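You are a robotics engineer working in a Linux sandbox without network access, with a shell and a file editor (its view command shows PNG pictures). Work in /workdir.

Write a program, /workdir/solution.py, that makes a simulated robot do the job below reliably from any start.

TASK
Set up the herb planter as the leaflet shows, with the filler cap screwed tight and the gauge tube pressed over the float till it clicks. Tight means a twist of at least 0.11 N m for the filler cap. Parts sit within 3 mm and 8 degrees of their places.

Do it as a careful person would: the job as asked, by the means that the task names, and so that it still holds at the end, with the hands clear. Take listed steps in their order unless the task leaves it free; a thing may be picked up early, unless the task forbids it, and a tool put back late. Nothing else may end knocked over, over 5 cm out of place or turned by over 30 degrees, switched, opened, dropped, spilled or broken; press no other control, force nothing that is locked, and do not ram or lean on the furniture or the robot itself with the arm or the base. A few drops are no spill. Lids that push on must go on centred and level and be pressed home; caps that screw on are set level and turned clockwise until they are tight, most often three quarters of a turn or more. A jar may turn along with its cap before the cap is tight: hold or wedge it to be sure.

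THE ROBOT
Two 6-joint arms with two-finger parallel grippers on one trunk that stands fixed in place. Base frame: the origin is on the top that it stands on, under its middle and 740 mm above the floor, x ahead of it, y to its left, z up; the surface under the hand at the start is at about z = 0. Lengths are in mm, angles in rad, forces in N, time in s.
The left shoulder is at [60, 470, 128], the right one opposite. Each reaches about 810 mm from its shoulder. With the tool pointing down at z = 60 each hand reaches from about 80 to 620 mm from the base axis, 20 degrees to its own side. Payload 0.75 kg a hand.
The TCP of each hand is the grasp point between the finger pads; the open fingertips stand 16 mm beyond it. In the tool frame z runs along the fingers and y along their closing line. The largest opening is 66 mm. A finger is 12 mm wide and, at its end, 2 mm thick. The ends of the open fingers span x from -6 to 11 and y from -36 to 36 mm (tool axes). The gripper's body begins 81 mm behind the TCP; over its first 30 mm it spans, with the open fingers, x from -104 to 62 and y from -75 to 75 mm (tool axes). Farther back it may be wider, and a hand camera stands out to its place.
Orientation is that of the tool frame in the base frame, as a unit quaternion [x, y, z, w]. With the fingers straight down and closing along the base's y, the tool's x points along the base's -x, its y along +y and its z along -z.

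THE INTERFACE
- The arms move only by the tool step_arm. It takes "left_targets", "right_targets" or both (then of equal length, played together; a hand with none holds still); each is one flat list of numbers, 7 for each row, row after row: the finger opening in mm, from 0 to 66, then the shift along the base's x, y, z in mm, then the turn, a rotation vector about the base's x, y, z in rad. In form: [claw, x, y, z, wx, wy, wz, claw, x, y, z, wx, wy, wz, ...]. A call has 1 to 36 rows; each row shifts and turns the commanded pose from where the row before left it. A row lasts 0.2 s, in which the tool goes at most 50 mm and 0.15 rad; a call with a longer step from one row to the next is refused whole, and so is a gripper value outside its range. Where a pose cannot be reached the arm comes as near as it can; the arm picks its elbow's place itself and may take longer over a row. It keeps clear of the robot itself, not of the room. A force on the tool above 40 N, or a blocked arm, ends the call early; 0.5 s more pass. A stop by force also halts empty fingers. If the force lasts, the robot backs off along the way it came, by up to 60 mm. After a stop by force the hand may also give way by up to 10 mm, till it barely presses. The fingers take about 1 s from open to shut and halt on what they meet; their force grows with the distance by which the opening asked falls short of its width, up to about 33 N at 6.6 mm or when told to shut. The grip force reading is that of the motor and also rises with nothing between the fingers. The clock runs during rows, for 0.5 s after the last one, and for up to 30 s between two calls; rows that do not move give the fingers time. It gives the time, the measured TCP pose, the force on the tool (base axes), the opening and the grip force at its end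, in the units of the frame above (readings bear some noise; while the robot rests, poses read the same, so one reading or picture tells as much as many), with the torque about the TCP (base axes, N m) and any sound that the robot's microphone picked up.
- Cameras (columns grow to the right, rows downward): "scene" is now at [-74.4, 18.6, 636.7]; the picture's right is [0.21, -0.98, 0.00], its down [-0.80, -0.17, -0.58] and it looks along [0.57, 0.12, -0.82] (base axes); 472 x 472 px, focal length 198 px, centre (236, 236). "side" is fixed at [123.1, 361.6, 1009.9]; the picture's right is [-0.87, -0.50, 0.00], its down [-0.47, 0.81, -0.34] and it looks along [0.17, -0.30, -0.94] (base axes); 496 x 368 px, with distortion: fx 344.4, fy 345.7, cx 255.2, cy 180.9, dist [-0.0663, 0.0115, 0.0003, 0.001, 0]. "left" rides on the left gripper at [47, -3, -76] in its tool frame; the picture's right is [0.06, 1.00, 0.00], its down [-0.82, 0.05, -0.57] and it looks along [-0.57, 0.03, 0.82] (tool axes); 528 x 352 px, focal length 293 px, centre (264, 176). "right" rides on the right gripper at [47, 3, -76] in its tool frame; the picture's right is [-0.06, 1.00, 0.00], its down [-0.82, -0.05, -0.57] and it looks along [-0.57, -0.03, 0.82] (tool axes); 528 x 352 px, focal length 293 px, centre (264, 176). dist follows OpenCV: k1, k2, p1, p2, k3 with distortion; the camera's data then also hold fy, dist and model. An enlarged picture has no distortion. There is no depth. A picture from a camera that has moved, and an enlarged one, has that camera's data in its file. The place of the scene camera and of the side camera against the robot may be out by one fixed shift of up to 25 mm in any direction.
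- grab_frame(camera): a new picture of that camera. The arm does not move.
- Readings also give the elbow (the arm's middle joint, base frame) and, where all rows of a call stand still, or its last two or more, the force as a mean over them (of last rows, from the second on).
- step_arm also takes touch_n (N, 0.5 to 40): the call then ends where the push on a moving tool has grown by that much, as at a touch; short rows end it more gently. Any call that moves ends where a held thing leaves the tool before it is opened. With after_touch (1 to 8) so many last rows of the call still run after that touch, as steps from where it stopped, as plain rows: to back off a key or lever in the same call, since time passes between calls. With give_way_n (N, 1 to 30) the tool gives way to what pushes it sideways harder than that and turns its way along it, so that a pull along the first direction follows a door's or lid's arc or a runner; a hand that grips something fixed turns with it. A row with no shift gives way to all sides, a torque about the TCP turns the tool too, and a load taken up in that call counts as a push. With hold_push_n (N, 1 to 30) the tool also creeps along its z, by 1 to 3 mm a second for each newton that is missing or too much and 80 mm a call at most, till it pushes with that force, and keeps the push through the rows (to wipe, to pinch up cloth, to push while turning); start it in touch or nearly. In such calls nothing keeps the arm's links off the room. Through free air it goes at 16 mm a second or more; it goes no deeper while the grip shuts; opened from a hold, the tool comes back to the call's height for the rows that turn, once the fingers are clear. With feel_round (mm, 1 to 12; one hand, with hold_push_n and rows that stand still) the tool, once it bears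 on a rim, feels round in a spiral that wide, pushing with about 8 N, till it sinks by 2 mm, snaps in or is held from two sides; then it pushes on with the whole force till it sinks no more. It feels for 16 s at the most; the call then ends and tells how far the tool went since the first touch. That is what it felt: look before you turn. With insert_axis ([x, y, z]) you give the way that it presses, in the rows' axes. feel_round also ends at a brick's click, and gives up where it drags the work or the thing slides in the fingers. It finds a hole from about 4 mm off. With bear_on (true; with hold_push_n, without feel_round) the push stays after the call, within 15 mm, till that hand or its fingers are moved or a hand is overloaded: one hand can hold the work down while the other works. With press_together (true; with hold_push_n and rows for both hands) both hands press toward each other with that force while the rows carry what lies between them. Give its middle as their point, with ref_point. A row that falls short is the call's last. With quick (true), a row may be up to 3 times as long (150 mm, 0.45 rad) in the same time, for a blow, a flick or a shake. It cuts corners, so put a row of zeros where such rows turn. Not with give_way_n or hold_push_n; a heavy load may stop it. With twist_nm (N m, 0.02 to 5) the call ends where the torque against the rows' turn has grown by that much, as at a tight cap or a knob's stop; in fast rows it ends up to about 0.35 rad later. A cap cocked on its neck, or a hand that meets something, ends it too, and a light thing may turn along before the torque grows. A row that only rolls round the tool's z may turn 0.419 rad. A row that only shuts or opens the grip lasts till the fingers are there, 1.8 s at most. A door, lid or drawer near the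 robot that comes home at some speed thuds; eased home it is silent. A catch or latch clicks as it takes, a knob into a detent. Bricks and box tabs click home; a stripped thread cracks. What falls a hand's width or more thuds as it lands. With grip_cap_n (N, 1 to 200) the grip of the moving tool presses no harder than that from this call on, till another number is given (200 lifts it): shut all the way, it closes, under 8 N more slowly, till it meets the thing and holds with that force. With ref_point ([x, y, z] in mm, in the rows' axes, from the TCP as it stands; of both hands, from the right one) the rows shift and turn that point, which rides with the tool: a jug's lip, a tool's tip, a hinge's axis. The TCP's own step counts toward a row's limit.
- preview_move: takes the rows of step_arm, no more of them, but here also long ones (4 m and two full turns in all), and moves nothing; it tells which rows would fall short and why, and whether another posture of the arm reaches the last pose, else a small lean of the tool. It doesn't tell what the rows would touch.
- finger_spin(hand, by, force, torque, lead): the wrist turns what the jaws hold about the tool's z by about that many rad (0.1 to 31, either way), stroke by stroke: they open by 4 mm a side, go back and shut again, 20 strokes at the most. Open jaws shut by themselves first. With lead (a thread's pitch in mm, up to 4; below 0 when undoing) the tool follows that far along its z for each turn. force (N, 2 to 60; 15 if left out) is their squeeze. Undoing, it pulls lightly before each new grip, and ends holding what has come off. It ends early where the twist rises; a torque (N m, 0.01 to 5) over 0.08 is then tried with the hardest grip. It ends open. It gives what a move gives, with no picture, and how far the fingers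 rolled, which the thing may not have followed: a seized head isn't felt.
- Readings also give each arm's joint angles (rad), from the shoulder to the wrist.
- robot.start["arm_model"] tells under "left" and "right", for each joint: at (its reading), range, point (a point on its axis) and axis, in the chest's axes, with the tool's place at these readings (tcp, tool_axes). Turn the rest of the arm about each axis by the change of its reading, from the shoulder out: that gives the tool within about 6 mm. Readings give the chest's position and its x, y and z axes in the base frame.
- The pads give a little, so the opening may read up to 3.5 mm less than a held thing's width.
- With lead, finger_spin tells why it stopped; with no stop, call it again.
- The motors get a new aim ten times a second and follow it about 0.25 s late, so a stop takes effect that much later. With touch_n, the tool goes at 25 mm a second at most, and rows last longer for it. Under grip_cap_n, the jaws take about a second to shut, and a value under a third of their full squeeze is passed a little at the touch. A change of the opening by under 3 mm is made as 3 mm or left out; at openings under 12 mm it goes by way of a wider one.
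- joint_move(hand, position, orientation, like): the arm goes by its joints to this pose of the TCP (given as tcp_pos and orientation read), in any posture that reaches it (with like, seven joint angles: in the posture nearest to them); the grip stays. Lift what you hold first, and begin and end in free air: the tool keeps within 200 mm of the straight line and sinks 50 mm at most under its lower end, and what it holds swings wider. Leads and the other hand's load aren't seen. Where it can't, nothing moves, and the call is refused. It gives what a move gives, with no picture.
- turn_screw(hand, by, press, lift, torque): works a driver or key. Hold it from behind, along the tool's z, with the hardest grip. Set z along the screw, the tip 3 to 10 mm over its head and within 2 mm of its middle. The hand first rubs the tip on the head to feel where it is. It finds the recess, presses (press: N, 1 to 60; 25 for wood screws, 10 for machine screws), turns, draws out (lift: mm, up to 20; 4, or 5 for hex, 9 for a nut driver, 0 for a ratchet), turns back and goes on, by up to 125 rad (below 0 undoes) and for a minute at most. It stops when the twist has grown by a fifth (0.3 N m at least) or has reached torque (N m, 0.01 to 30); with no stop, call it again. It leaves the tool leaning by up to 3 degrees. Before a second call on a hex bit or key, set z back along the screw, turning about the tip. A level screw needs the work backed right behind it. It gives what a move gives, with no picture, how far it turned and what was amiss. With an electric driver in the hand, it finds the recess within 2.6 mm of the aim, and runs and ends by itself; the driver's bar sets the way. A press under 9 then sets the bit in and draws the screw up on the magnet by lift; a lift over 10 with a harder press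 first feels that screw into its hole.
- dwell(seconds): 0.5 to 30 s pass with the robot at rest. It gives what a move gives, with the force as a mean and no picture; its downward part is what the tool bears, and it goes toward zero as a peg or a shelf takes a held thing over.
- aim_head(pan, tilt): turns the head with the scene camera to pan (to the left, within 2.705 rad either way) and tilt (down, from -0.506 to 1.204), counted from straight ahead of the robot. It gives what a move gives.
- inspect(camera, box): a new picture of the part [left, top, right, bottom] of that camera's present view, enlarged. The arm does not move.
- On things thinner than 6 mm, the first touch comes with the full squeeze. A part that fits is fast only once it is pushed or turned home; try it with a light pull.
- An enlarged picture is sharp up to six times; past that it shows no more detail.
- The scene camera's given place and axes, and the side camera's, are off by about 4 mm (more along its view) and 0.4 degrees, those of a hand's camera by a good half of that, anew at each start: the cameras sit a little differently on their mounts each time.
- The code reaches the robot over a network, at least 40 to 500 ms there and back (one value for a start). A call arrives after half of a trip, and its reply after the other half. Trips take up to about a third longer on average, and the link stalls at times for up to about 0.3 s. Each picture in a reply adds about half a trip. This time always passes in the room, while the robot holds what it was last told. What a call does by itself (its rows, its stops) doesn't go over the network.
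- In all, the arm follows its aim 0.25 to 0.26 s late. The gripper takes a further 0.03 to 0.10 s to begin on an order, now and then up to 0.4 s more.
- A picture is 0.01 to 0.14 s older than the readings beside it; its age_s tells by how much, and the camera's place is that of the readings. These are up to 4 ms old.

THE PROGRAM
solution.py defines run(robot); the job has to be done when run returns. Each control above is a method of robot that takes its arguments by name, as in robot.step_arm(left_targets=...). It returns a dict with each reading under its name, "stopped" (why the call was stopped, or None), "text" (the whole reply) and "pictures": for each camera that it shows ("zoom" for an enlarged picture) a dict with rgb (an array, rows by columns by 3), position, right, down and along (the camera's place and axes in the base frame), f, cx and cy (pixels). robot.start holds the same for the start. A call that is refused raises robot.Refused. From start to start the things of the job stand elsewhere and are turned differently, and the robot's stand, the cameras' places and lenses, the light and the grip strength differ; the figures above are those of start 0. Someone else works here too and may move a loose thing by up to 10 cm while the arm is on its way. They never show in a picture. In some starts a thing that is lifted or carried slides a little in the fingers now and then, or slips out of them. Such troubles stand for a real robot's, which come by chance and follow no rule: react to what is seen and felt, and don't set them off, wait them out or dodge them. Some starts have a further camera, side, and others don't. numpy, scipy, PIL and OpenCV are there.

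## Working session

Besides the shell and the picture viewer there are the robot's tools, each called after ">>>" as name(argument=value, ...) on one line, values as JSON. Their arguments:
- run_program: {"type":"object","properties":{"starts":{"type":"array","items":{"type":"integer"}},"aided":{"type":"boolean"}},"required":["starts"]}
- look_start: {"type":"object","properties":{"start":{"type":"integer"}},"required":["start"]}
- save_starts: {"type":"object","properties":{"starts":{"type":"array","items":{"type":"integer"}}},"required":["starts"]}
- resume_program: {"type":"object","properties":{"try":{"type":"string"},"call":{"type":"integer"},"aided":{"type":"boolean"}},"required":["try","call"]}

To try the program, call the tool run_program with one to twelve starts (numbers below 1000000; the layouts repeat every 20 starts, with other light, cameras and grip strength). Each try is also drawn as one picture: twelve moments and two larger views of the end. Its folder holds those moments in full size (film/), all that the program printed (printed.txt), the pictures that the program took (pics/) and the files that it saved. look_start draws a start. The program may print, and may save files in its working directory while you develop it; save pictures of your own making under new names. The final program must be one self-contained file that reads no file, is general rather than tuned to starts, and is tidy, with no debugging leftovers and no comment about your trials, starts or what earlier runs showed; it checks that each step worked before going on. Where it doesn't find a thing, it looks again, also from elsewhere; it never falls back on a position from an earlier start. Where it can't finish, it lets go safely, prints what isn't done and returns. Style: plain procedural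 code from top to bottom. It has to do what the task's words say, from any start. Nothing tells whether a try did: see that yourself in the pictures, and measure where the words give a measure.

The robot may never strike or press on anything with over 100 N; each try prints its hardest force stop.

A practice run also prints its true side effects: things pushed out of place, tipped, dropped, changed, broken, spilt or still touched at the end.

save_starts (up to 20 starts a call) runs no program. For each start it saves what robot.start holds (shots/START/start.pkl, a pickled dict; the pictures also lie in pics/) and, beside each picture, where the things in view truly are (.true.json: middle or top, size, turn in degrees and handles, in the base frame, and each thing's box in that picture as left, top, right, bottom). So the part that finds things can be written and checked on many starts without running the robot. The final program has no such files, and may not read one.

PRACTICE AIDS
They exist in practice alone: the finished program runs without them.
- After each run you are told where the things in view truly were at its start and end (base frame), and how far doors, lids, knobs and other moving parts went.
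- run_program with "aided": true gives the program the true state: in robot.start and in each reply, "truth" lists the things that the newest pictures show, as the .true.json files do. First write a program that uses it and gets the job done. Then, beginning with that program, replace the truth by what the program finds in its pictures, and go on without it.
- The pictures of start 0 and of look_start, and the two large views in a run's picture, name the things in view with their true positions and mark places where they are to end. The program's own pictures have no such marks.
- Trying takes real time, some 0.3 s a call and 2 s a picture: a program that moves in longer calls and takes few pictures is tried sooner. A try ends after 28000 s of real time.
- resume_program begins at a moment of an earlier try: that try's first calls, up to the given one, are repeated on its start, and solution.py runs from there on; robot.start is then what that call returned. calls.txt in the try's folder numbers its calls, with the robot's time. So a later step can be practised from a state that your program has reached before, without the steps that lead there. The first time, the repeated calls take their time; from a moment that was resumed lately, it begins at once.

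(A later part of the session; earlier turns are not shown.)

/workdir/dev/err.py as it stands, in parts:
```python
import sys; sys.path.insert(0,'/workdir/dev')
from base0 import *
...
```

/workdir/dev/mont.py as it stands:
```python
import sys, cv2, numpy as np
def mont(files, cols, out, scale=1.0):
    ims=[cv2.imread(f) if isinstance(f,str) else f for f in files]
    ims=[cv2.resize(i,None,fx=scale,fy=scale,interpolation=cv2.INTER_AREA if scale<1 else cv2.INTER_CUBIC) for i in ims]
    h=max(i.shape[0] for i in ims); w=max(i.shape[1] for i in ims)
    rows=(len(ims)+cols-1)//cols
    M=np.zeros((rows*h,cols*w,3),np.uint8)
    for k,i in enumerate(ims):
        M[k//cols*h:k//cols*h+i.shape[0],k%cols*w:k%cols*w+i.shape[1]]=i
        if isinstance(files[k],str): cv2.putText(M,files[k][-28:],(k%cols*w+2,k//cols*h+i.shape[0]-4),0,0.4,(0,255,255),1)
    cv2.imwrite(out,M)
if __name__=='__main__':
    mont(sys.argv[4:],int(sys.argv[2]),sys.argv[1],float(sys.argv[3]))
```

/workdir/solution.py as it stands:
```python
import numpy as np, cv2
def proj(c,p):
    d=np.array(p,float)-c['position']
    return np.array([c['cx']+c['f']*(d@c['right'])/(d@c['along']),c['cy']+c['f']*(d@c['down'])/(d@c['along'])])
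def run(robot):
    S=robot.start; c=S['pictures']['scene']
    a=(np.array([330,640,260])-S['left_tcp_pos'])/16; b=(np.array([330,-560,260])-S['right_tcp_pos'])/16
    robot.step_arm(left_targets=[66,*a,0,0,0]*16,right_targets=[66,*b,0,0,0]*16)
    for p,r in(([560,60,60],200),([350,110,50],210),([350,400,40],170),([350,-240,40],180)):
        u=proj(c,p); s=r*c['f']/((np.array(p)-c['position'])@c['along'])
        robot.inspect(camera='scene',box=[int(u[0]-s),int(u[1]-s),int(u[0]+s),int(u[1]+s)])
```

View /tmp/m.png

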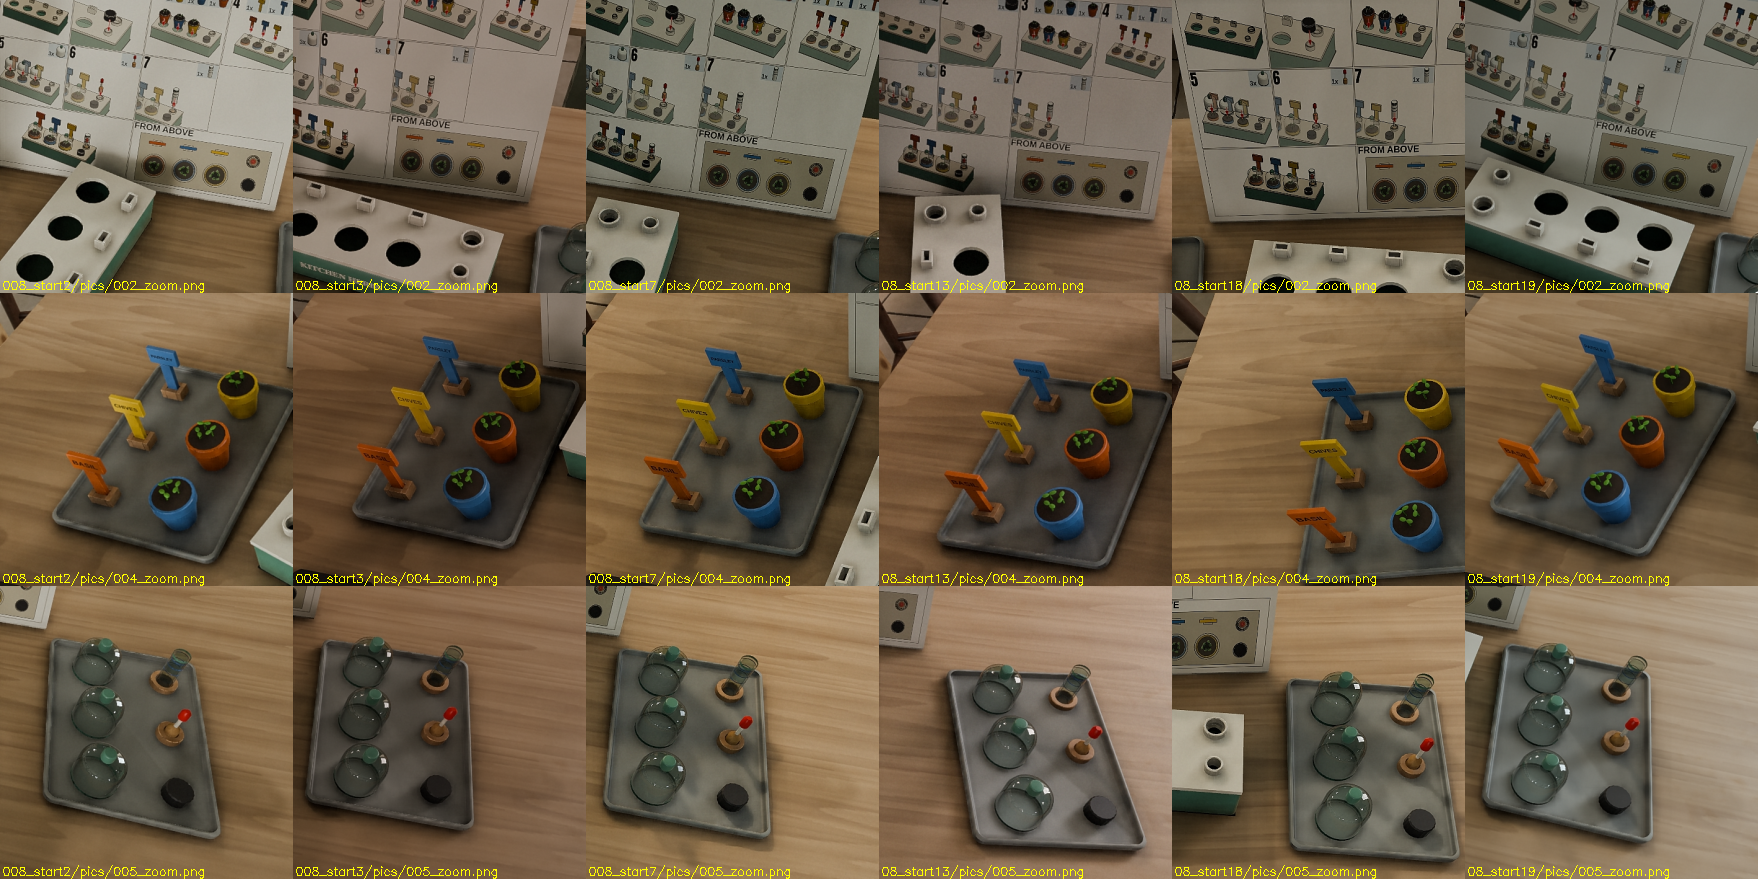

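```bash
cd /workdir
mkdir -p dev/src; cat > dev/src/01_head.py <<'E'
"""Sets up the herb planter as its leaflet shows: cap, pots, markers, cloches, float, gauge tube.

Every thing has a small shape model whose outline is fitted to the pictures. One Kalman filter
holds the poses of the things and the errors of the arms and cameras. Lengths are in mm, angles
in rad, and poses are 4 x 4 matrices; a thing's origin is the middle of its foot.
"""
import cv2
import numpy as np
from scipy.spatial import ConvexHull

HANDS = ("left", "right")
UP = np.array([0.0, 0.0, 1.0])

# The leaflet, in the planter's axes: x runs toward the two necks, y toward the marker slots.
COLOURS = ("orange", "blue", "yellow")
BAYS = (-105.0, -35.0, 35.0)
HOLE_Y, SLOT_Y = -16.0, 37.0
NECK, COLLAR = (110.0, -26.0), (110.0, 29.0)
DECK, SLOT_TOP, NECK_TOP, COLLAR_TOP = 56.0, 70.0, 66.0, 64.0
TRAY_FLOOR = 5.0

# For each kind: radius and height, width where it is gripped, height of the fingertips on it.
KINDS = {
    "cap": dict(radius=16.0, height=16.5, width=32.0, hold=5.0),
    "pot": dict(radius=24.5, height=60.0, width=49.0, hold=37.0),
    "marker": dict(radius=19.0, height=80.0, width=6.0, hold=61.0),
    "cloche": dict(radius=28.5, height=64.0, width=15.0, hold=54.0),
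    "float": dict(radius=8.0, height=59.0, width=11.0, hold=44.0),
    "tube": dict(radius=11.0, height=66.0, width=22.0, hold=46.0),
    "planter": dict(radius=155.0, height=70.0),
}

# The arms: joints in use, half the dead band that friction gives each, and the gripper.
JOINTS = [0, 1, 3, 4, 5, 6]
DEAD_BAND = np.array([2.0, 10.0, 6.0, 2.5, 3.0, 4.0]) * 1e-3
SAG = np.array([0.0, 12.0, 8.0, 10.0, 10.0, 0.0]) * 1e-3
OPEN, FINGERTIP = 66.0, 16.0


class Trouble(Exception):
    """A step did not work out."""


# ---------------------------------------------------------------- geometry

def turn(vector):
    return cv2.Rodrigues(np.array(vector, float))[0]


def pose(place, axes=np.eye(3)):
    frame = np.eye(4)
    frame[:3, :3], frame[:3, 3] = axes, place
    return frame


def upright(place, yaw):
    return pose(place, turn(yaw * UP))


def inverse(frame):
    return pose(-frame[:3, 3] @ frame[:3, :3], frame[:3, :3].T)


def apply(frame, points):
    return np.asarray(points, float) @ frame[:3, :3].T + frame[:3, 3]


def shifted(frame, shift):
    return pose(frame[:3, 3] + shift, frame[:3, :3])


def nudged(frame, step):
    """The pose shifted by step[:3] and turned about its own origin by step[3:]."""
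    return pose(frame[:3, 3] + step[:3], turn(step[3:]) @ frame[:3, :3])


def gap(target, frame):
    """The step that nudges frame onto target."""
    axes = target[:3, :3] @ frame[:3, :3].T
    spin = (axes - axes.T)[[2, 0, 1], [1, 2, 0]] / 2
    if np.trace(axes) < 2.9999:
        spin = cv2.Rodrigues(axes)[0].ravel()
    return np.concatenate([target[:3, 3] - frame[:3, 3], spin])


def length(vector):
    return np.linalg.norm(vector, axis=-1)


def wrap(angle):
    return (angle + np.pi) % (2 * np.pi) - np.pi


def heading(vector):
    return np.arctan2(vector[1], vector[0])


def lean(frame):
    return np.arccos(np.clip(frame[2, 2], -1, 1))


E
cat > dev/src/02_shapes.py <<'E'
# ---------------------------------------------------------------- shapes

def lathe(*profile, at=(0.0, 0.0)):
    """Corners of a round body from its (radius, height) pairs."""
    angles = np.linspace(0, 2 * np.pi, 40, endpoint=False)
    return np.vstack([np.c_[at[0] + r * np.cos(angles), at[1] + r * np.sin(angles), np.full(40, z)]
                      for r, z in profile])


def block(half_x, half_y, *heights, at=(0.0, 0.0)):
    """Points round the edges of a box."""
    steps = np.linspace(-1, 1, 15)
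    rim = [(x, y) for x in steps for y in steps if max(abs(x), abs(y)) == 1]
    return np.array([(at[0] + x * half_x, at[1] + y * half_y, z) for z in heights for x, y in rim])


def piece(corners, cue=None, role="solid", samples=48):
    """A convex piece. A solid hides what is behind it; a hole, a ring and glass do not."""
    made = dict(corners=corners, cue=cue, role=role, samples=samples)
    if role == "solid":
        made["planes"] = np.unique(ConvexHull(corners).equations.round(4), axis=0)
        made["middle"] = corners.mean(0)
        made["reach"] = length(corners - made["middle"]).max()
    return made


def shape(kind, colour=None):
    if kind == "cap":
        return [piece(lathe((16.0, 0.0), (16.0, 16.5)), "black", samples=80)]
    if kind == "pot":
        return [piece(lathe((24.5, 34.0), (24.5, 44.0)), colour, samples=90),
                piece(lathe((17.0, 0.0), (21.5, 34.0)), colour, samples=70),
                piece(lathe((21.5, 44.0), (21.5, 43.0)), colour, "hole"),
                piece(lathe((9, 44), (15, 55), (15, 60)))]
    if kind == "marker":
        return [piece(block(19.0, 3.0, 56.0, 80.0), colour, samples=70),
                piece(block(6.0, 2.0, 0.0, 57), colour, samples=110)]
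    if kind == "cloche":
        return [piece(lathe((7.5, 52.0), (7.5, 63.0), (6.5, 64)), "green", samples=70),
                piece(lathe((27.8, 1.5)), "band", "ring", samples=70)]
    if kind == "float":
        return [piece(lathe((5.5, 43.0), (5.5, 55.0), (3.0, 59)), "red", samples=60),
                piece(lathe((8.0, 0.0), (8.0, 17.0), (2.5, 22)), "cork", samples=60),
                piece(lathe((2.3, 21), (2.3, 43)))]
    if kind == "tube":
        return ([piece(lathe((11.0, z)), "line", "ring") for z in (26.0, 38.0, 50.0)]
                + [piece(lathe((10.7, 64.5)), "band", "ring"),
                   piece(lathe((11.0, 0.0), (11.0, 66)), "glass", "glass", samples=80)])
    pieces = [piece(block(145.05, 56.05, DECK - 5.7, DECK), "white", samples=220),
              piece(block(143, 54, 0, DECK - 6)),
              piece(lathe((7.7, NECK_TOP - 0.3), at=NECK), "white", "hole", samples=24),
              piece(lathe((11.25, COLLAR_TOP - 0.3), at=COLLAR), "white", "hole", samples=36),
              piece(lathe((11, DECK), (11, NECK_TOP - 0.5), at=NECK)),
              piece(lathe((14.5, DECK), (14.5, COLLAR_TOP - 0.5), at=COLLAR))]
    for x in BAYS:
        pieces += [piece(lathe((22, DECK), (22, DECK - 5.7), at=(x, HOLE_Y)), "white", "hole", samples=40),
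                   piece(block(7.2, 3.2, SLOT_TOP, at=(x, SLOT_Y)), "white", "hole", samples=24),
                   piece(block(10.5, 6.5, DECK, SLOT_TOP - 0.2, at=(x, SLOT_Y)))]
    return pieces


def gripper_shape(opening):
    """Fingers, their slides and the gripper's body, in tool axes."""
    finger = np.array([(6.0, 0, 16), (-6.0, 0, 16), (6.0, 2.0, 16), (-6.0, 2.0, 16),
                       (20.0, 0, -30), (-15.0, 0, -30), (20.0, 14.0, -30), (-15.0, 14.0, -30)], float)
    slide = block(30, 19, -81, -53, at=(7, 23))
    pieces = [piece(block(83, 75, -200, -82, at=(-21, 0)))]
    for side in (-1, 1):
        for corners, cue in ((finger, "black"), (slide, None)):
            pieces.append(piece((corners + [0, opening / 2, 0]) * [1, side, 1], cue, samples=140))
    return pieces


E
cat > dev/src/03_state.py <<'E'
# ---------------------------------------------------------------- what is known

# An arm's share of the filter: joint offsets, flex, stand, camera mount, and this posture's play.
OFFSET, FLEX, STAND, MOUNT, PLAY = (np.arange(6) + 6 * k for k in range(5))
ARM_DOUBT = np.array([0.015, 0.025, 0.025, 0.04, 0.04, 0.07] + [0.01, 0.015, 0.04, 0.04, 0.03, 0.03]
                     + [0.7] * 3 + [0.002] * 3 + [2.5] * 3 + [0.005] * 3 + [0.0006] * 6)


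def camera_axes(picture):
    u, _, v = np.linalg.svd(np.c_[picture["right"], picture["down"], picture["along"]])
    return pose(picture["position"], u @ v)


def new_arm(start, hand, first):
    model = start["arm_model"][hand]
    points = np.array(model["point"])[JOINTS]
    signs = np.where([1, 0, 0, 1, 0, 1], np.sign(model["axis"][0][2]), 1.0)
    upper = points[2] - points[1]
    outward = turn(signs[0] * model["at"][0] * UP)[:, 0]
    tool = pose(start[hand + "_tcp_pos"], np.array(model["tool_axes"]).T)
    return dict(slots=first + np.arange(30), signs=signs, limits=np.array(model["range"])[JOINTS],
                shoulder=points[1] + np.round(start["chest position"]), upper=length(upper),
                bend=np.arctan2(upper @ outward, upper[2]) - model["at"][1],
                fore=length(points[4] - points[2]), wrist=length(model["tcp"] - points[4]),
                mount=inverse(tool) @ camera_axes(start["pictures"][hand]),
                band=DEAD_BAND.copy(), wound=np.zeros(6), grip=OPEN)


def new_world(robot):
    start = robot.start
    world = dict(robot=robot, things={}, white={}, scene=np.arange(60, 66), heard="",
                 arms={hand: new_arm(start, hand, 30 * k) for k, hand in enumerate(HANDS)},
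                 lens=dict(start["pictures"]))
    listed = [("planter", "planter", None), ("cap", "cap", None), ("float", "float", None), ("tube", "tube", None)]
    for number, colour in enumerate(COLOURS, 1):
        listed += [(colour + " pot", "pot", colour), (colour + " marker", "marker", colour),
                   (f"cloche {number}", "cloche", None)]
    for k, (name, kind, colour) in enumerate(listed):
        world["things"][name] = dict(KINDS[kind], name=name, kind=kind, pieces=shape(kind, colour),
                                     slots=66 + 6 * k + np.arange(6), pose=None, on=None,
                                     in_holder=kind in ("marker", "float", "tube"))
    doubt = np.concatenate([ARM_DOUBT, ARM_DOUBT, [13] * 3, [0.008] * 3, np.zeros(6 * len(listed))])
    world["state"], world["cov"] = np.zeros(len(doubt)), np.diag(doubt ** 2)
    take_readings(world, start)
    return world


def take_readings(world, reply):
    world["reply"] = reply
    for hand, arm in world["arms"].items():
        joints = np.array(reply[hand + "_joint angles"])[JOINTS] * arm["signs"]
        frame, rates = forward(arm, joints)
        rest = reply[hand + "_tcp_pos"] - frame[:3, 3]
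        arm["joints"] = joints + rates[:3].T @ np.linalg.solve(rates[:3] @ rates[:3].T + 1e5 * np.eye(3), rest)
        arm["opening"] = reply[hand + "_width"]


def forward(arm, joints):
    """The tool's pose at these joint angles, and how it changes with each of them."""
    waist = turn(joints[0] * UP)
    side = waist[:, 1]
    fore = turn((joints[1] + joints[2]) * side) @ waist
    rolled = fore @ turn(joints[3] * UP)
    axes = rolled @ turn([0, joints[4], 0]) @ turn(joints[5] * UP)
    elbow = arm["shoulder"] + arm["upper"] * turn((joints[1] + arm["bend"]) * side)[:, 2]
    wrist = elbow + arm["fore"] * fore[:, 2]
    tcp = wrist + arm["wrist"] * axes[:, 2]
    spins = np.array([UP, side, side, fore[:, 2], rolled[:, 1], axes[:, 2]])
    levers = tcp - np.array([arm["shoulder"], arm["shoulder"], elbow, wrist, wrist, wrist])
    return pose(tcp, axes), np.vstack([np.cross(spins, levers).T, spins.T])


def backward(arm, frame):
    """Joint angles for a tool pose, elbow up; a pose too far off gives a stretched arm."""
    reach = frame[:3, 3] - arm["wrist"] * frame[:3, 2] - arm["shoulder"]
    upper, fore = arm["upper"], arm["fore"]
    fold = np.arccos(np.clip((reach @ reach - upper ** 2 - fore ** 2) / (2 * upper * fore), -1, 1))
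    pitch = np.arctan2(length(reach[:2]), reach[2]) - np.arctan2(fore * np.sin(fold), upper + fore * np.cos(fold))
    rest = (turn(heading(reach) * UP) @ turn([0, pitch + fold, 0])).T @ frame[:3, :3]
    return np.array([heading(reach), pitch - arm["bend"], fold + arm["bend"], heading(rest[:, 2]),
                     lean(rest), np.arctan2(rest[2, 1], -rest[2, 0])])


def loads(frame, rates, offset=(0, 0, -120)):
    """How hard a weight at this point of the tool pulls on each joint, for a lever of 300 mm."""
    return -(rates[2] + np.cross(rates[3:].T, frame[:3, :3] @ offset)[:, 2]) / 300


def tool_pose(world, hand, joints=None, state=None):
    """Where the tool truly is at these readings."""
    arm = world["arms"][hand]
    joints = arm["joints"] if joints is None else joints
    errors = (world["state"] if state is None else state)[arm["slots"]]
    frame, rates = forward(arm, joints)
    weight = loads(frame, rates)
    bent = joints + errors[OFFSET] + errors[PLAY]
    bent[1:5] += errors[FLEX[:4]] * weight[1:5]
    bent[3:5] += errors[FLEX[4:]] * (loads(frame, rates, (-30, 0, -120)) - weight)[3:5]
    return nudged(pose(arm["shoulder"]), errors[STAND]) @ shifted(forward(arm, bent)[0], -arm["shoulder"])


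def joints_for(world, hand, frame):
    """The readings at which the tool truly has this pose."""
    arm = world["arms"][hand]
    wanted = backward(arm, frame)
    joints = wanted.copy()
    for _ in range(3):
        joints += wrap(wanted - backward(arm, tool_pose(world, hand, joints)))
    return joints


def camera_pose(world, camera, state=None):
    state = world["state"] if state is None else state
    if camera == "scene":
        return nudged(camera_axes(world["lens"]["scene"]), state[world["scene"]])
    return tool_pose(world, camera, state=state) @ mount_pose(world, camera, state)


def mount_pose(world, hand, state):
    arm = world["arms"][hand]
    return nudged(arm["mount"], state[arm["slots"][MOUNT]])


def own_pose(world, thing, state=None):
    """A thing's pose on what bears it: the table, the planter or a hand."""
    state = world["state"] if state is None else state
    return nudged(thing["pose"], state[thing["slots"]]) if len(thing["slots"]) else thing["pose"]


def thing_pose(world, thing, state=None):
    frame = own_pose(world, thing, state)
    if thing["on"] in HANDS:
        return tool_pose(world, thing["on"], state=state) @ frame
    if thing["on"] == "planter":
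        return own_pose(world, world["things"]["planter"], state) @ frame
    return frame


def forget(world, slots, doubt):
    world["state"][slots] = 0
    world["cov"][slots, :] = 0
    world["cov"][:, slots] = 0
    loosen(world, slots, doubt)


def loosen(world, slots, doubt):
    """Adds doubt: a list of deviations, or a matrix whose columns are independent errors."""
    doubt = np.diag(doubt) if np.ndim(doubt) == 1 else doubt
    world["cov"][np.ix_(slots, slots)] += doubt @ doubt.T


def assume(world, thing, on, frame, doubt):
    thing["on"], thing["pose"] = on, frame
    forget(world, thing["slots"], doubt)


def seen_from(world, camera, thing, state):
    """A thing's pose in a camera's axes, and how it changes with the state."""
    def relative(values):
        if thing["on"] == camera:
            return inverse(mount_pose(world, camera, values)) @ own_pose(world, thing, values)
        return inverse(camera_pose(world, camera, values)) @ thing_pose(world, thing, values)

    shares = {"scene": world["scene"], "planter": world["things"]["planter"]["slots"], None: [],
              **{hand: arm["slots"] for hand, arm in world["arms"].items()}}
    frame, rates = relative(state), np.zeros((6, len(state)))
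    for slot in {*thing["slots"], *shares[camera], *shares[thing["on"]]}:
        moved = state.copy()
        moved[slot] += 1e-4
        rates[:, slot] = gap(relative(moved), frame) / 1e-4
    return frame, rates


def absorb(world, camera, thing, fit, limit=np.inf):
    """Kalman update from a fitted outline; a fit that is too much of a surprise is left out."""
    state, cov = world["state"], world["cov"]
    noise = np.eye(6) + fit["rows"] @ np.diag([0.07] * 3 + [0.0005] * 3) ** 2 @ fit["rows"].T
    guess = state
    for _ in range(3):
        frame, rates = seen_from(world, camera, thing, guess)
        rates = fit["rows"] @ rates
        news = rates @ (guess - state) - fit["rest"] - fit["rows"] @ gap(frame, fit["frame"])
        spread = np.linalg.inv(rates @ cov @ rates.T + noise)
        gain = cov @ rates.T @ spread
        guess, before = state + gain @ news, guess
        if np.abs(guess - before).max() < 0.5:
            break
    fit["surprise"] = news @ spread @ news
    if fit["surprise"] > limit:
        return False
    keep = np.eye(len(state)) - gain @ rates
    world["state"], world["cov"] = guess, keep @ cov @ keep.T + gain @ noise @ gain.T
    return True


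E
cat > dev/src/04_vision.py <<'E'
# ---------------------------------------------------------------- outlines in pictures

# For each cue: the mix of red, green and blue that stands out, a good contrast in that mix,
# the half width of a ring (0 for an edge), and the test for its colour.
CUES = {
    "white": ((0, 0.3, 0.7), 30, 0, lambda r, g, b: (b > 0.6 * r) & (r > 0.75 * g) & (b > 40)),
    "black": ((-0.4, -0.4, -0.2), 16, 0, lambda r, g, b: (r < 85) & (r < 1.35 * b + 6) & (g < 1.25 * r + 4)),
    "orange": ((1, -1, 0), 22, 0, lambda r, g, b: (g < 0.6 * r) & (g > 0.2 * r) & (b < 0.42 * r) & (r > 30)),
    "yellow": ((0, 1, -1), 25, 0, lambda r, g, b: (b < 0.48 * g) & (g > 0.62 * r) & (g < 1.05 * r) & (r > 30)),
    "blue": ((-1, 0, 1), 25, 0, lambda r, g, b: (b > 1.4 * r + 4) & (b > 1.1 * g)),
    "red": ((1, -1, 0), 35, 0, lambda r, g, b: (g < 0.42 * r) & (b > 0.4 * g) & (r > 35)),
    "green": ((-1, 1, 0), 12, 0, lambda r, g, b: (g > 1.25 * r) & (b > 0.65 * g) & (b < 1.1 * g) & (g > 30)),
    "cork": ((1, 0, -1), 20, 0, lambda r, g, b: (r > 1.45 * b) & (g > 0.5 * r)),
    "glass": ((-1, 0, 0), 14, 0, lambda r, g, b: r < 1.6 * b),
    "band": ((-2, 1, 0), 12, 2.4, lambda r, g, b: g > 1.04 * r),
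    "line": ((-1, -0.5, 1), 10, 1.2, lambda r, g, b: b > 1.05 * r),
}


def take_view(world, camera, point=None, radius=None):
    """A picture, enlarged to this radius round a point if one is given."""
    robot, lens = world["robot"], world["lens"][camera]
    size = np.array(lens["rgb"].shape[1::-1])
    share = 1.0
    if point is not None:
        point = apply(inverse(camera_pose(world, camera)), point)
        share = np.clip(2 * radius * lens["f"] / max(point[2], 1) / size[1], 1 / 6, 1)
    if share > 0.9:
        picture = robot.grab_frame(camera=camera)["pictures"][camera]
    else:
        corner = np.clip(pixels(lens, point) - share * size / 2, 0, size * (1 - share))
        box = [int(v) for v in (*corner, *(corner + share * size))]
        picture = robot.inspect(camera=camera, box=box)["pictures"]["zoom"]
    return dict(picture, camera=camera, cues={})


def pixels(view, points):
    return points[..., :2] / np.maximum(points[..., 2:], 1) * view["f"] + [view["cx"] - 0.5, view["cy"] - 0.5]


def sample(image, places):
    places = places.astype(np.float32)
    return cv2.remap(image, places[..., 0], places[..., 1], cv2.INTER_LINEAR, borderMode=cv2.BORDER_REPLICATE)


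def cue_images(world, view, cue):
    """The picture in the cue's mix of colours, and where it has the cue's colour."""
    if cue not in view["cues"]:
        rgb = cv2.GaussianBlur(view["rgb"].astype(np.float32), (0, 0), 0.8) / world["white"].get(view["camera"], 1)
        mix, _, _, test = CUES[cue]
        fits = test(*rgb.transpose(2, 0, 1)).astype(np.float32)
        fits[[0, -1]] = fits[:, [0, -1]] = 0
        view["cues"][cue] = (rgb @ mix).astype(np.float32), fits
    return view["cues"][cue]


def gripper(world, hand):
    arm = world["arms"][hand]
    if abs(arm.get("shaped", -1) - arm["opening"]) > 0.15:
        arm["shaped"], arm["pieces"] = arm["opening"], gripper_shape(arm["opening"])
    return dict(name=hand, kind="gripper", pieces=arm["pieces"], slots=[], pose=np.eye(4), on=hand, in_holder=False)


def hidden(solid, eye, points, margin, beyond=1.0):
    """Which lines of sight from the eye to the points pass through the solid, grown by a margin."""
    rays = points - eye
    result = length(np.cross(solid["middle"] - eye, rays)) < (solid["reach"] + 3) * length(rays)
    if result.any():
        slope = rays[result] @ solid["planes"][:, :3].T + 1e-9
        cross = (margin - solid["planes"] @ np.append(eye, 1)) / slope
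        enter = np.where(slope < 0, cross, 0).max(1)
        result[result] = enter < np.minimum(np.where(slope > 0, cross, beyond).min(1), beyond)
    return result


def piece_outline(part, frame, eye):
    """Points along a piece's outline (own axes) and their outward normals in the picture."""
    corners = part["corners"]
    if part["role"] == "hole" and corners[0, 2] != corners[-1, 2]:
        top, bottom = np.split(corners, 2)
        corners = np.where((((eye - top) * (top - top.mean(0))).sum(1) > 0)[:, None], top, bottom)
    seen = apply(frame, corners)
    corners, seen = corners[seen[:, 2] > 8], seen[seen[:, 2] > 8]
    if len(seen) < 4:
        return np.zeros((0, 3)), np.zeros((0, 2))
    flat = seen[:, :2] / seen[:, 2:]
    begin = cv2.convexHull((flat * 1000).astype(np.float32), returnPoints=False).ravel()
    end = np.roll(begin, -1)
    spans = length(corners[end] - corners[begin]) + 1e-9
    along = (np.arange(part["samples"]) + 0.5) / part["samples"] * spans.sum()
    edge = np.searchsorted(np.cumsum(spans), along)
    back = ((np.cumsum(spans)[edge] - along) / spans[edge])[:, None]
    normals = (flat[end] - flat[begin])[edge] @ [[0, -1], [1, 0]]
    normals *= (-1 if part["role"] == "hole" else 1) / (length(normals)[:, None] + 1e-12)
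    return back * corners[begin[edge]] + (1 - back) * corners[end[edge]], normals


def outline(view, thing, frame, screens=()):
    """The visible outline of a thing at this pose in the camera's axes: (cue, points, normals) each."""
    eye = inverse(frame)[:3, 3]
    parts = [part for part in thing["pieces"] if part["cue"]]
    traced = [piece_outline(part, frame, eye) for part in parts]
    points, normals = (np.vstack(arrays) for arrays in zip(*traced))
    owner = np.repeat(np.arange(len(parts)), [len(found) for found, _ in traced])
    cues = np.array([part["cue"] for part in parts])[owner]
    keep = points[:, 2] > (24 if thing["in_holder"] else -15)
    for solid in thing["pieces"]:
        if solid["role"] == "solid":
            other = np.array([part is not solid and part["role"] != "hole" for part in parts])[owner]
            alike = other & (cues == solid["cue"])
            keep[other] &= ~hidden(solid, eye, points[other], -0.2)
            keep[alike] &= ~hidden(solid, eye, points[alike], 0.3, 3.0)
    for solid, placed in screens:
        keep[keep] = ~hidden(solid, placed[:3, 3], apply(placed @ frame, points[keep]), 1.0)
    if screens:
        places = pixels(view, apply(frame, points))
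        keep &= ((places > 4) & (places < np.array(view["rgb"].shape[1::-1]) - 5)).all(1)
    return [(cue, points[keep & (cues == cue)], normals[keep & (cues == cue)]) for cue in sorted(set(cues[keep]))]


def screens_for(world, camera, thing):
    """The solids that may hide a thing, each with the camera's pose in its axes."""
    eye = camera_pose(world, camera)
    screens = []
    for other in [*world["things"].values(), *(gripper(world, hand) for hand in HANDS)]:
        if other["name"] != thing["name"] and other["pose"] is not None:
            placed = inverse(thing_pose(world, other)) @ eye
            screens += [(part, placed) for part in other["pieces"] if part["role"] == "solid"]
    return screens


def response(world, view, cue, places, normals, scale, span):
    """How well the cue shows at these pixels, 1 for a good contrast; scale is in pixels a mm."""
    image, fits = cue_images(world, view, cue)
    _, contrast, ring, _ = CUES[cue]
    step = normals * max(span, ring * scale)
    inner, outer = sample(image, places - step), sample(image, places + step)
    if ring:
        rise = sample(image, places) - (inner + outer) / 2 - np.abs(inner - outer) / 2
        return rise * sample(fits, places) / contrast
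    return (inner - outer) * sample(fits, places - step - normals) / contrast


def slide(world, view, thing, frame, shifts, step, screens=()):
    """Tries the outline at each shift (camera axes); gives the best score and its pose."""
    scores, count = np.zeros(len(shifts)), 0
    for cue, points, normals in outline(view, thing, frame, screens):
        seen = apply(frame, points[::2])
        scale = view["f"] / np.median(seen[:, 2])
        places = pixels(view, seen + shifts[:, None])
        scores += np.clip(response(world, view, cue, places, normals[::2], scale, max(1.5, step * scale)), -0.5, 1).sum(1)
        count += len(seen)
    best = np.argmax(scores - 1e-3 * length(shifts))
    return scores[best] / (count + 5), shifted(frame, shifts[best])


def grid(axes, reach, step):
    """Shifts over a square that two axes span."""
    ticks = np.arange(-int(reach / step), int(reach / step) + 1) * step
    return np.stack(np.meshgrid(ticks, ticks), -1).reshape(-1, 2) @ axes


def edges_near(world, view, traced, frame, reach):
    """For each point of an outline: the offset in pixels to its edge, that edge's strength,
    the offset's rate of change with the pose and with a swelling of the outline, and pixels a mm."""
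    found = []
    for cue, points, normals in traced:
        seen = apply(frame, points)
        scale = view["f"] / seen[:, 2]
        half = np.ceil(max(2.5, reach * np.median(scale)))
        ticks = np.arange(-half - 0.5, half + 0.6, 0.5)
        places = pixels(view, seen)[:, None] + normals[:, None] * ticks[:, None]
        values = response(world, view, cue, places, normals[:, None], np.median(scale), 1.5)
        peak = 1 + np.argmax((values * np.exp(-0.5 * (ticks / half) ** 2))[:, 1:-1], 1)
        for _ in range(2):
            near = np.take_along_axis(values, peak[:, None] + [-1, 0, 1], 1)
            peak = np.clip(peak + np.argmax(near, 1) - 1, 1, len(ticks) - 2)
        before, top, after = np.take_along_axis(values, peak[:, None] + [-1, 0, 1], 1).T
        offsets = ticks[peak] + np.clip((before - after) / np.minimum(before - 2 * top + after, -1e-6), -1, 1) / 4
        across = np.c_[normals, -(normals * seen[:, :2]).sum(1) / seen[:, 2]] * scale[:, None]
        rates = np.c_[across, np.cross(seen - frame[:3, 3], across), 0.3 + 0.08 * scale]
        found.append((offsets, np.where(top >= np.maximum(before, after), top, 0), rates, scale))
    return [np.concatenate(column) for column in zip(*found)]


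def fit_outline(world, view, thing, frame, prior, screens, reaches=(3.0, 2.0, 1.2, 0.8)):
    """Pulls a thing's outline onto the picture's edges. Gives the pose in the camera's axes,
    the share of the outline that is borne out, and what the picture tells about that pose."""
    stiffness = np.eye(7)
    stiffness[:6, :6] = np.linalg.inv(prior)
    first, swell = frame, 0.0
    for reach in reaches:
        traced = outline(view, thing, frame, screens)
        if sum(len(points) for _, points, _ in traced) < 14:
            return None
        offsets, strength, rates, scale = edges_near(world, view, traced, frame, reach)
        sigma = 0.35 + 0.1 * scale
        tolerance = sigma * max(1.0, 1.2 * reach)
        offsets, step = offsets - swell * rates[:, 6], np.zeros(7)
        for _ in range(6):
            weights = np.clip(2 * strength - 0.6, 0, 1) / (1 + ((offsets - rates @ step) / tolerance) ** 2) ** 2 / sigma ** 2
            step = np.linalg.solve(rates.T @ (rates * weights[:, None]) + stiffness,
                                   rates.T @ (weights * offsets) - stiffness @ np.append(gap(frame, first), swell))
        frame, swell = nudged(frame, step[:6]), swell + step[6]
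    misses = rates @ step - offsets
    system = np.c_[rates[:, 6], rates[:, :6], misses] * np.sqrt(weights)[:, None]
    system = np.linalg.qr(np.vstack([system, [1, 0, 0, 0, 0, 0, 0, swell]]), mode="r")
    good = (strength > 0.35) & (np.abs(misses) < 1.5 * sigma)
    return dict(frame=frame, rows=system[1:7, 1:7], rest=system[1:7, 7], support=good.sum() / (len(good) + 4),
                count=good.sum())


def fit_near(world, view, thing, slack=0.0):
    """Fits a thing near where it is believed to be, or up to slack farther off."""
    camera = view["camera"]
    frame, rates = seen_from(world, camera, thing, world["state"])
    prior = rates @ world["cov"] @ rates.T
    screens = screens_for(world, camera, thing)
    reach = min(3.5 * np.sqrt(np.linalg.eigvalsh(prior[:3, :3])[-1]) + 2.5, 45) + slack
    step = max(0.8, reach / 28)
    axes = np.eye(3)[:2] if thing["on"] == camera else camera_pose(world, camera)[:2, :3]
    score, frame = slide(world, view, thing, frame, grid(axes, reach, step), step, screens)
    prior = 4 * prior + np.diag([0.3] * 3 + [0.003] * 3) ** 2
    prior[:3, :3] += 4 * axes.T @ axes
    reaches = (8.0, 5.0) if reach > 12 and thing["kind"] == "planter" else ()
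    return fit_outline(world, view, thing, frame, prior, screens, reaches + (3.0, 2.0, 1.2, 0.8)) if score > 0.1 else None


E
cat > dev/build.sh <<'E'
#!/bin/bash
# build.sh [dev tail file]: concatenates dev/src into solution.py (plus an optional dev-only tail)
cd /workdir; cat dev/src/*.py > dev/core.py; cat dev/core.py $@ > solution.py; python3 -m py_compile solution.py
E
chmod +x dev/build.sh; cat > dev/tools.py <<'E'
import sys,pickle,json,glob,re; sys.path.insert(0,'/workdir/dev')
import numpy as np, cv2
import core; from core import *
from mont import mont
np.set_printoptions(precision=2,suppress=True,linewidth=200)
class Fake:
    def __init__(s,start): s.start=start
def mkview(pic,cam): return dict(pic,camera=cam,cues={})
def draw(world,view,items,scale=2,gain=1.3):
    im=cv2.resize(np.clip(view['rgb'][:,:,::-1]*gain,0,255).astype('u1'),None,fx=scale,fy=scale,interpolation=cv2.INTER_CUBIC)
    for thing,frame in items:
        tr=outline(view,thing,frame,screens_for(world,view['camera'],thing))
        if not tr: continue
        off,st,_,sc=edges_near(world,view,tr,frame,.8); good=(st>.35)&(np.abs(off)<1.5*(.35+.1*sc)+.3)
        for u,g in zip(pixels(view,apply(frame,np.vstack([t[1] for t in tr]))),good):
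            cv2.circle(im,tuple(int(v) for v in((u+.5)*scale-.5)*16),int(10*scale),(0,255,0) if g else (255,0,255),-1,cv2.LINE_AA,4)
    return im
E
cat dev/src/*.py > dev/core.py; cat > /tmp/a.py <<'E'
from tools import *
D=pickle.load(open('runs/007_start14/log.pkl','rb')); w=new_world(Fake(D['start'])); ims=[]
for h in HANDS: print({k:v for k,v in w['arms'][h].items() if k in('shoulder','upper','bend','fore','wrist')},tool_pose(w,h)[:3,3],D['start'][h+'_tcp_pos'],backward(w['arms'][h],tool_pose(w,h))-w['arms'][h]['joints'])
for l in [D['log'][i] for i in(2,6,7,8)]:
    take_readings(w,l['r']); v=mkview(l['pic'],l['h']); g=gripper(w,l['h']); F=inverse(w['arms'][l['h']]['mount'])
    im=draw(w,v,[(g,F)],1.5,2.5)
    for p in g['pieces'][1:]:
        s=apply(F,p['corners']); s=s[s[:,2]>2]; cv2.polylines(im,[cv2.convexHull((pixels(v,s)*1.5).astype('i4'))],True,(0,255,255))
    ims.append(im)
mont(ims,2,'/tmp/m.png')
E
export PYTHONPATH=dev; python3 /tmp/a.py
```

```text
Traceback (most recent call last):
  File "/tmp/a.py", line 1, in <module>
    from tools import *
  File "/workdir/dev/tools.py", line 2, in <module>
    import numpy as np, cv2
ModuleNotFoundError: No module named 'cv2'
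```

View /tmp/m.png

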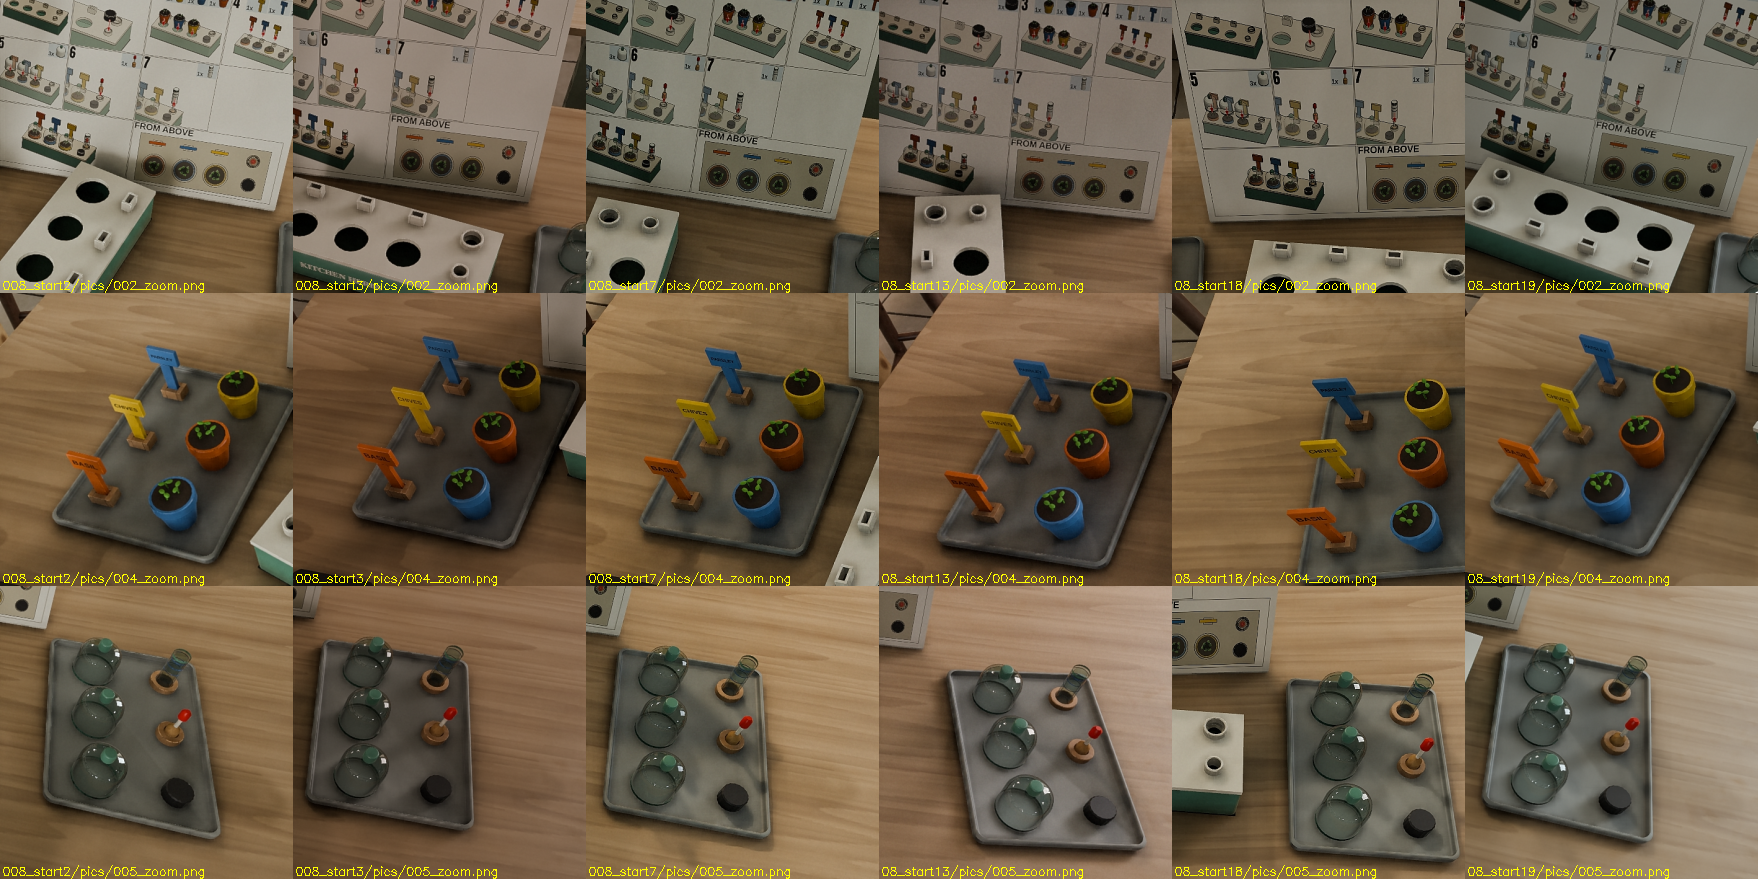

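```bash
cd /workdir; rm /tmp/m.png; cp /tmp/a.py dev/a.py; python3 dev/a.py
```

```text
{'shoulder': array([ 60., 470., 128.]), 'upper': np.float64(305.93219837081546), 'bend': np.float64(0.1959898597045331), 'fore': np.float64(300.01041648582805), 'wrist': np.float64(199.81694122371107)} [395.78 470.53 229.28] [395.8, 470.7, 229.3] [-0.  0.  0. -0.  0. -0.]
{'shoulder': array([  60., -470.,  128.]), 'upper': np.float64(305.9116702579357), 'bend': np.float64(0.1959762720327033), 'fore': np.float64(299.93427613395573), 'wrist': np.float64(199.72556170906117)} [ 429.25 -357.4   234.3 ] [429.3, -357.6, 234.2] [ 0. -0.  0.  0.  0.  0.]
```

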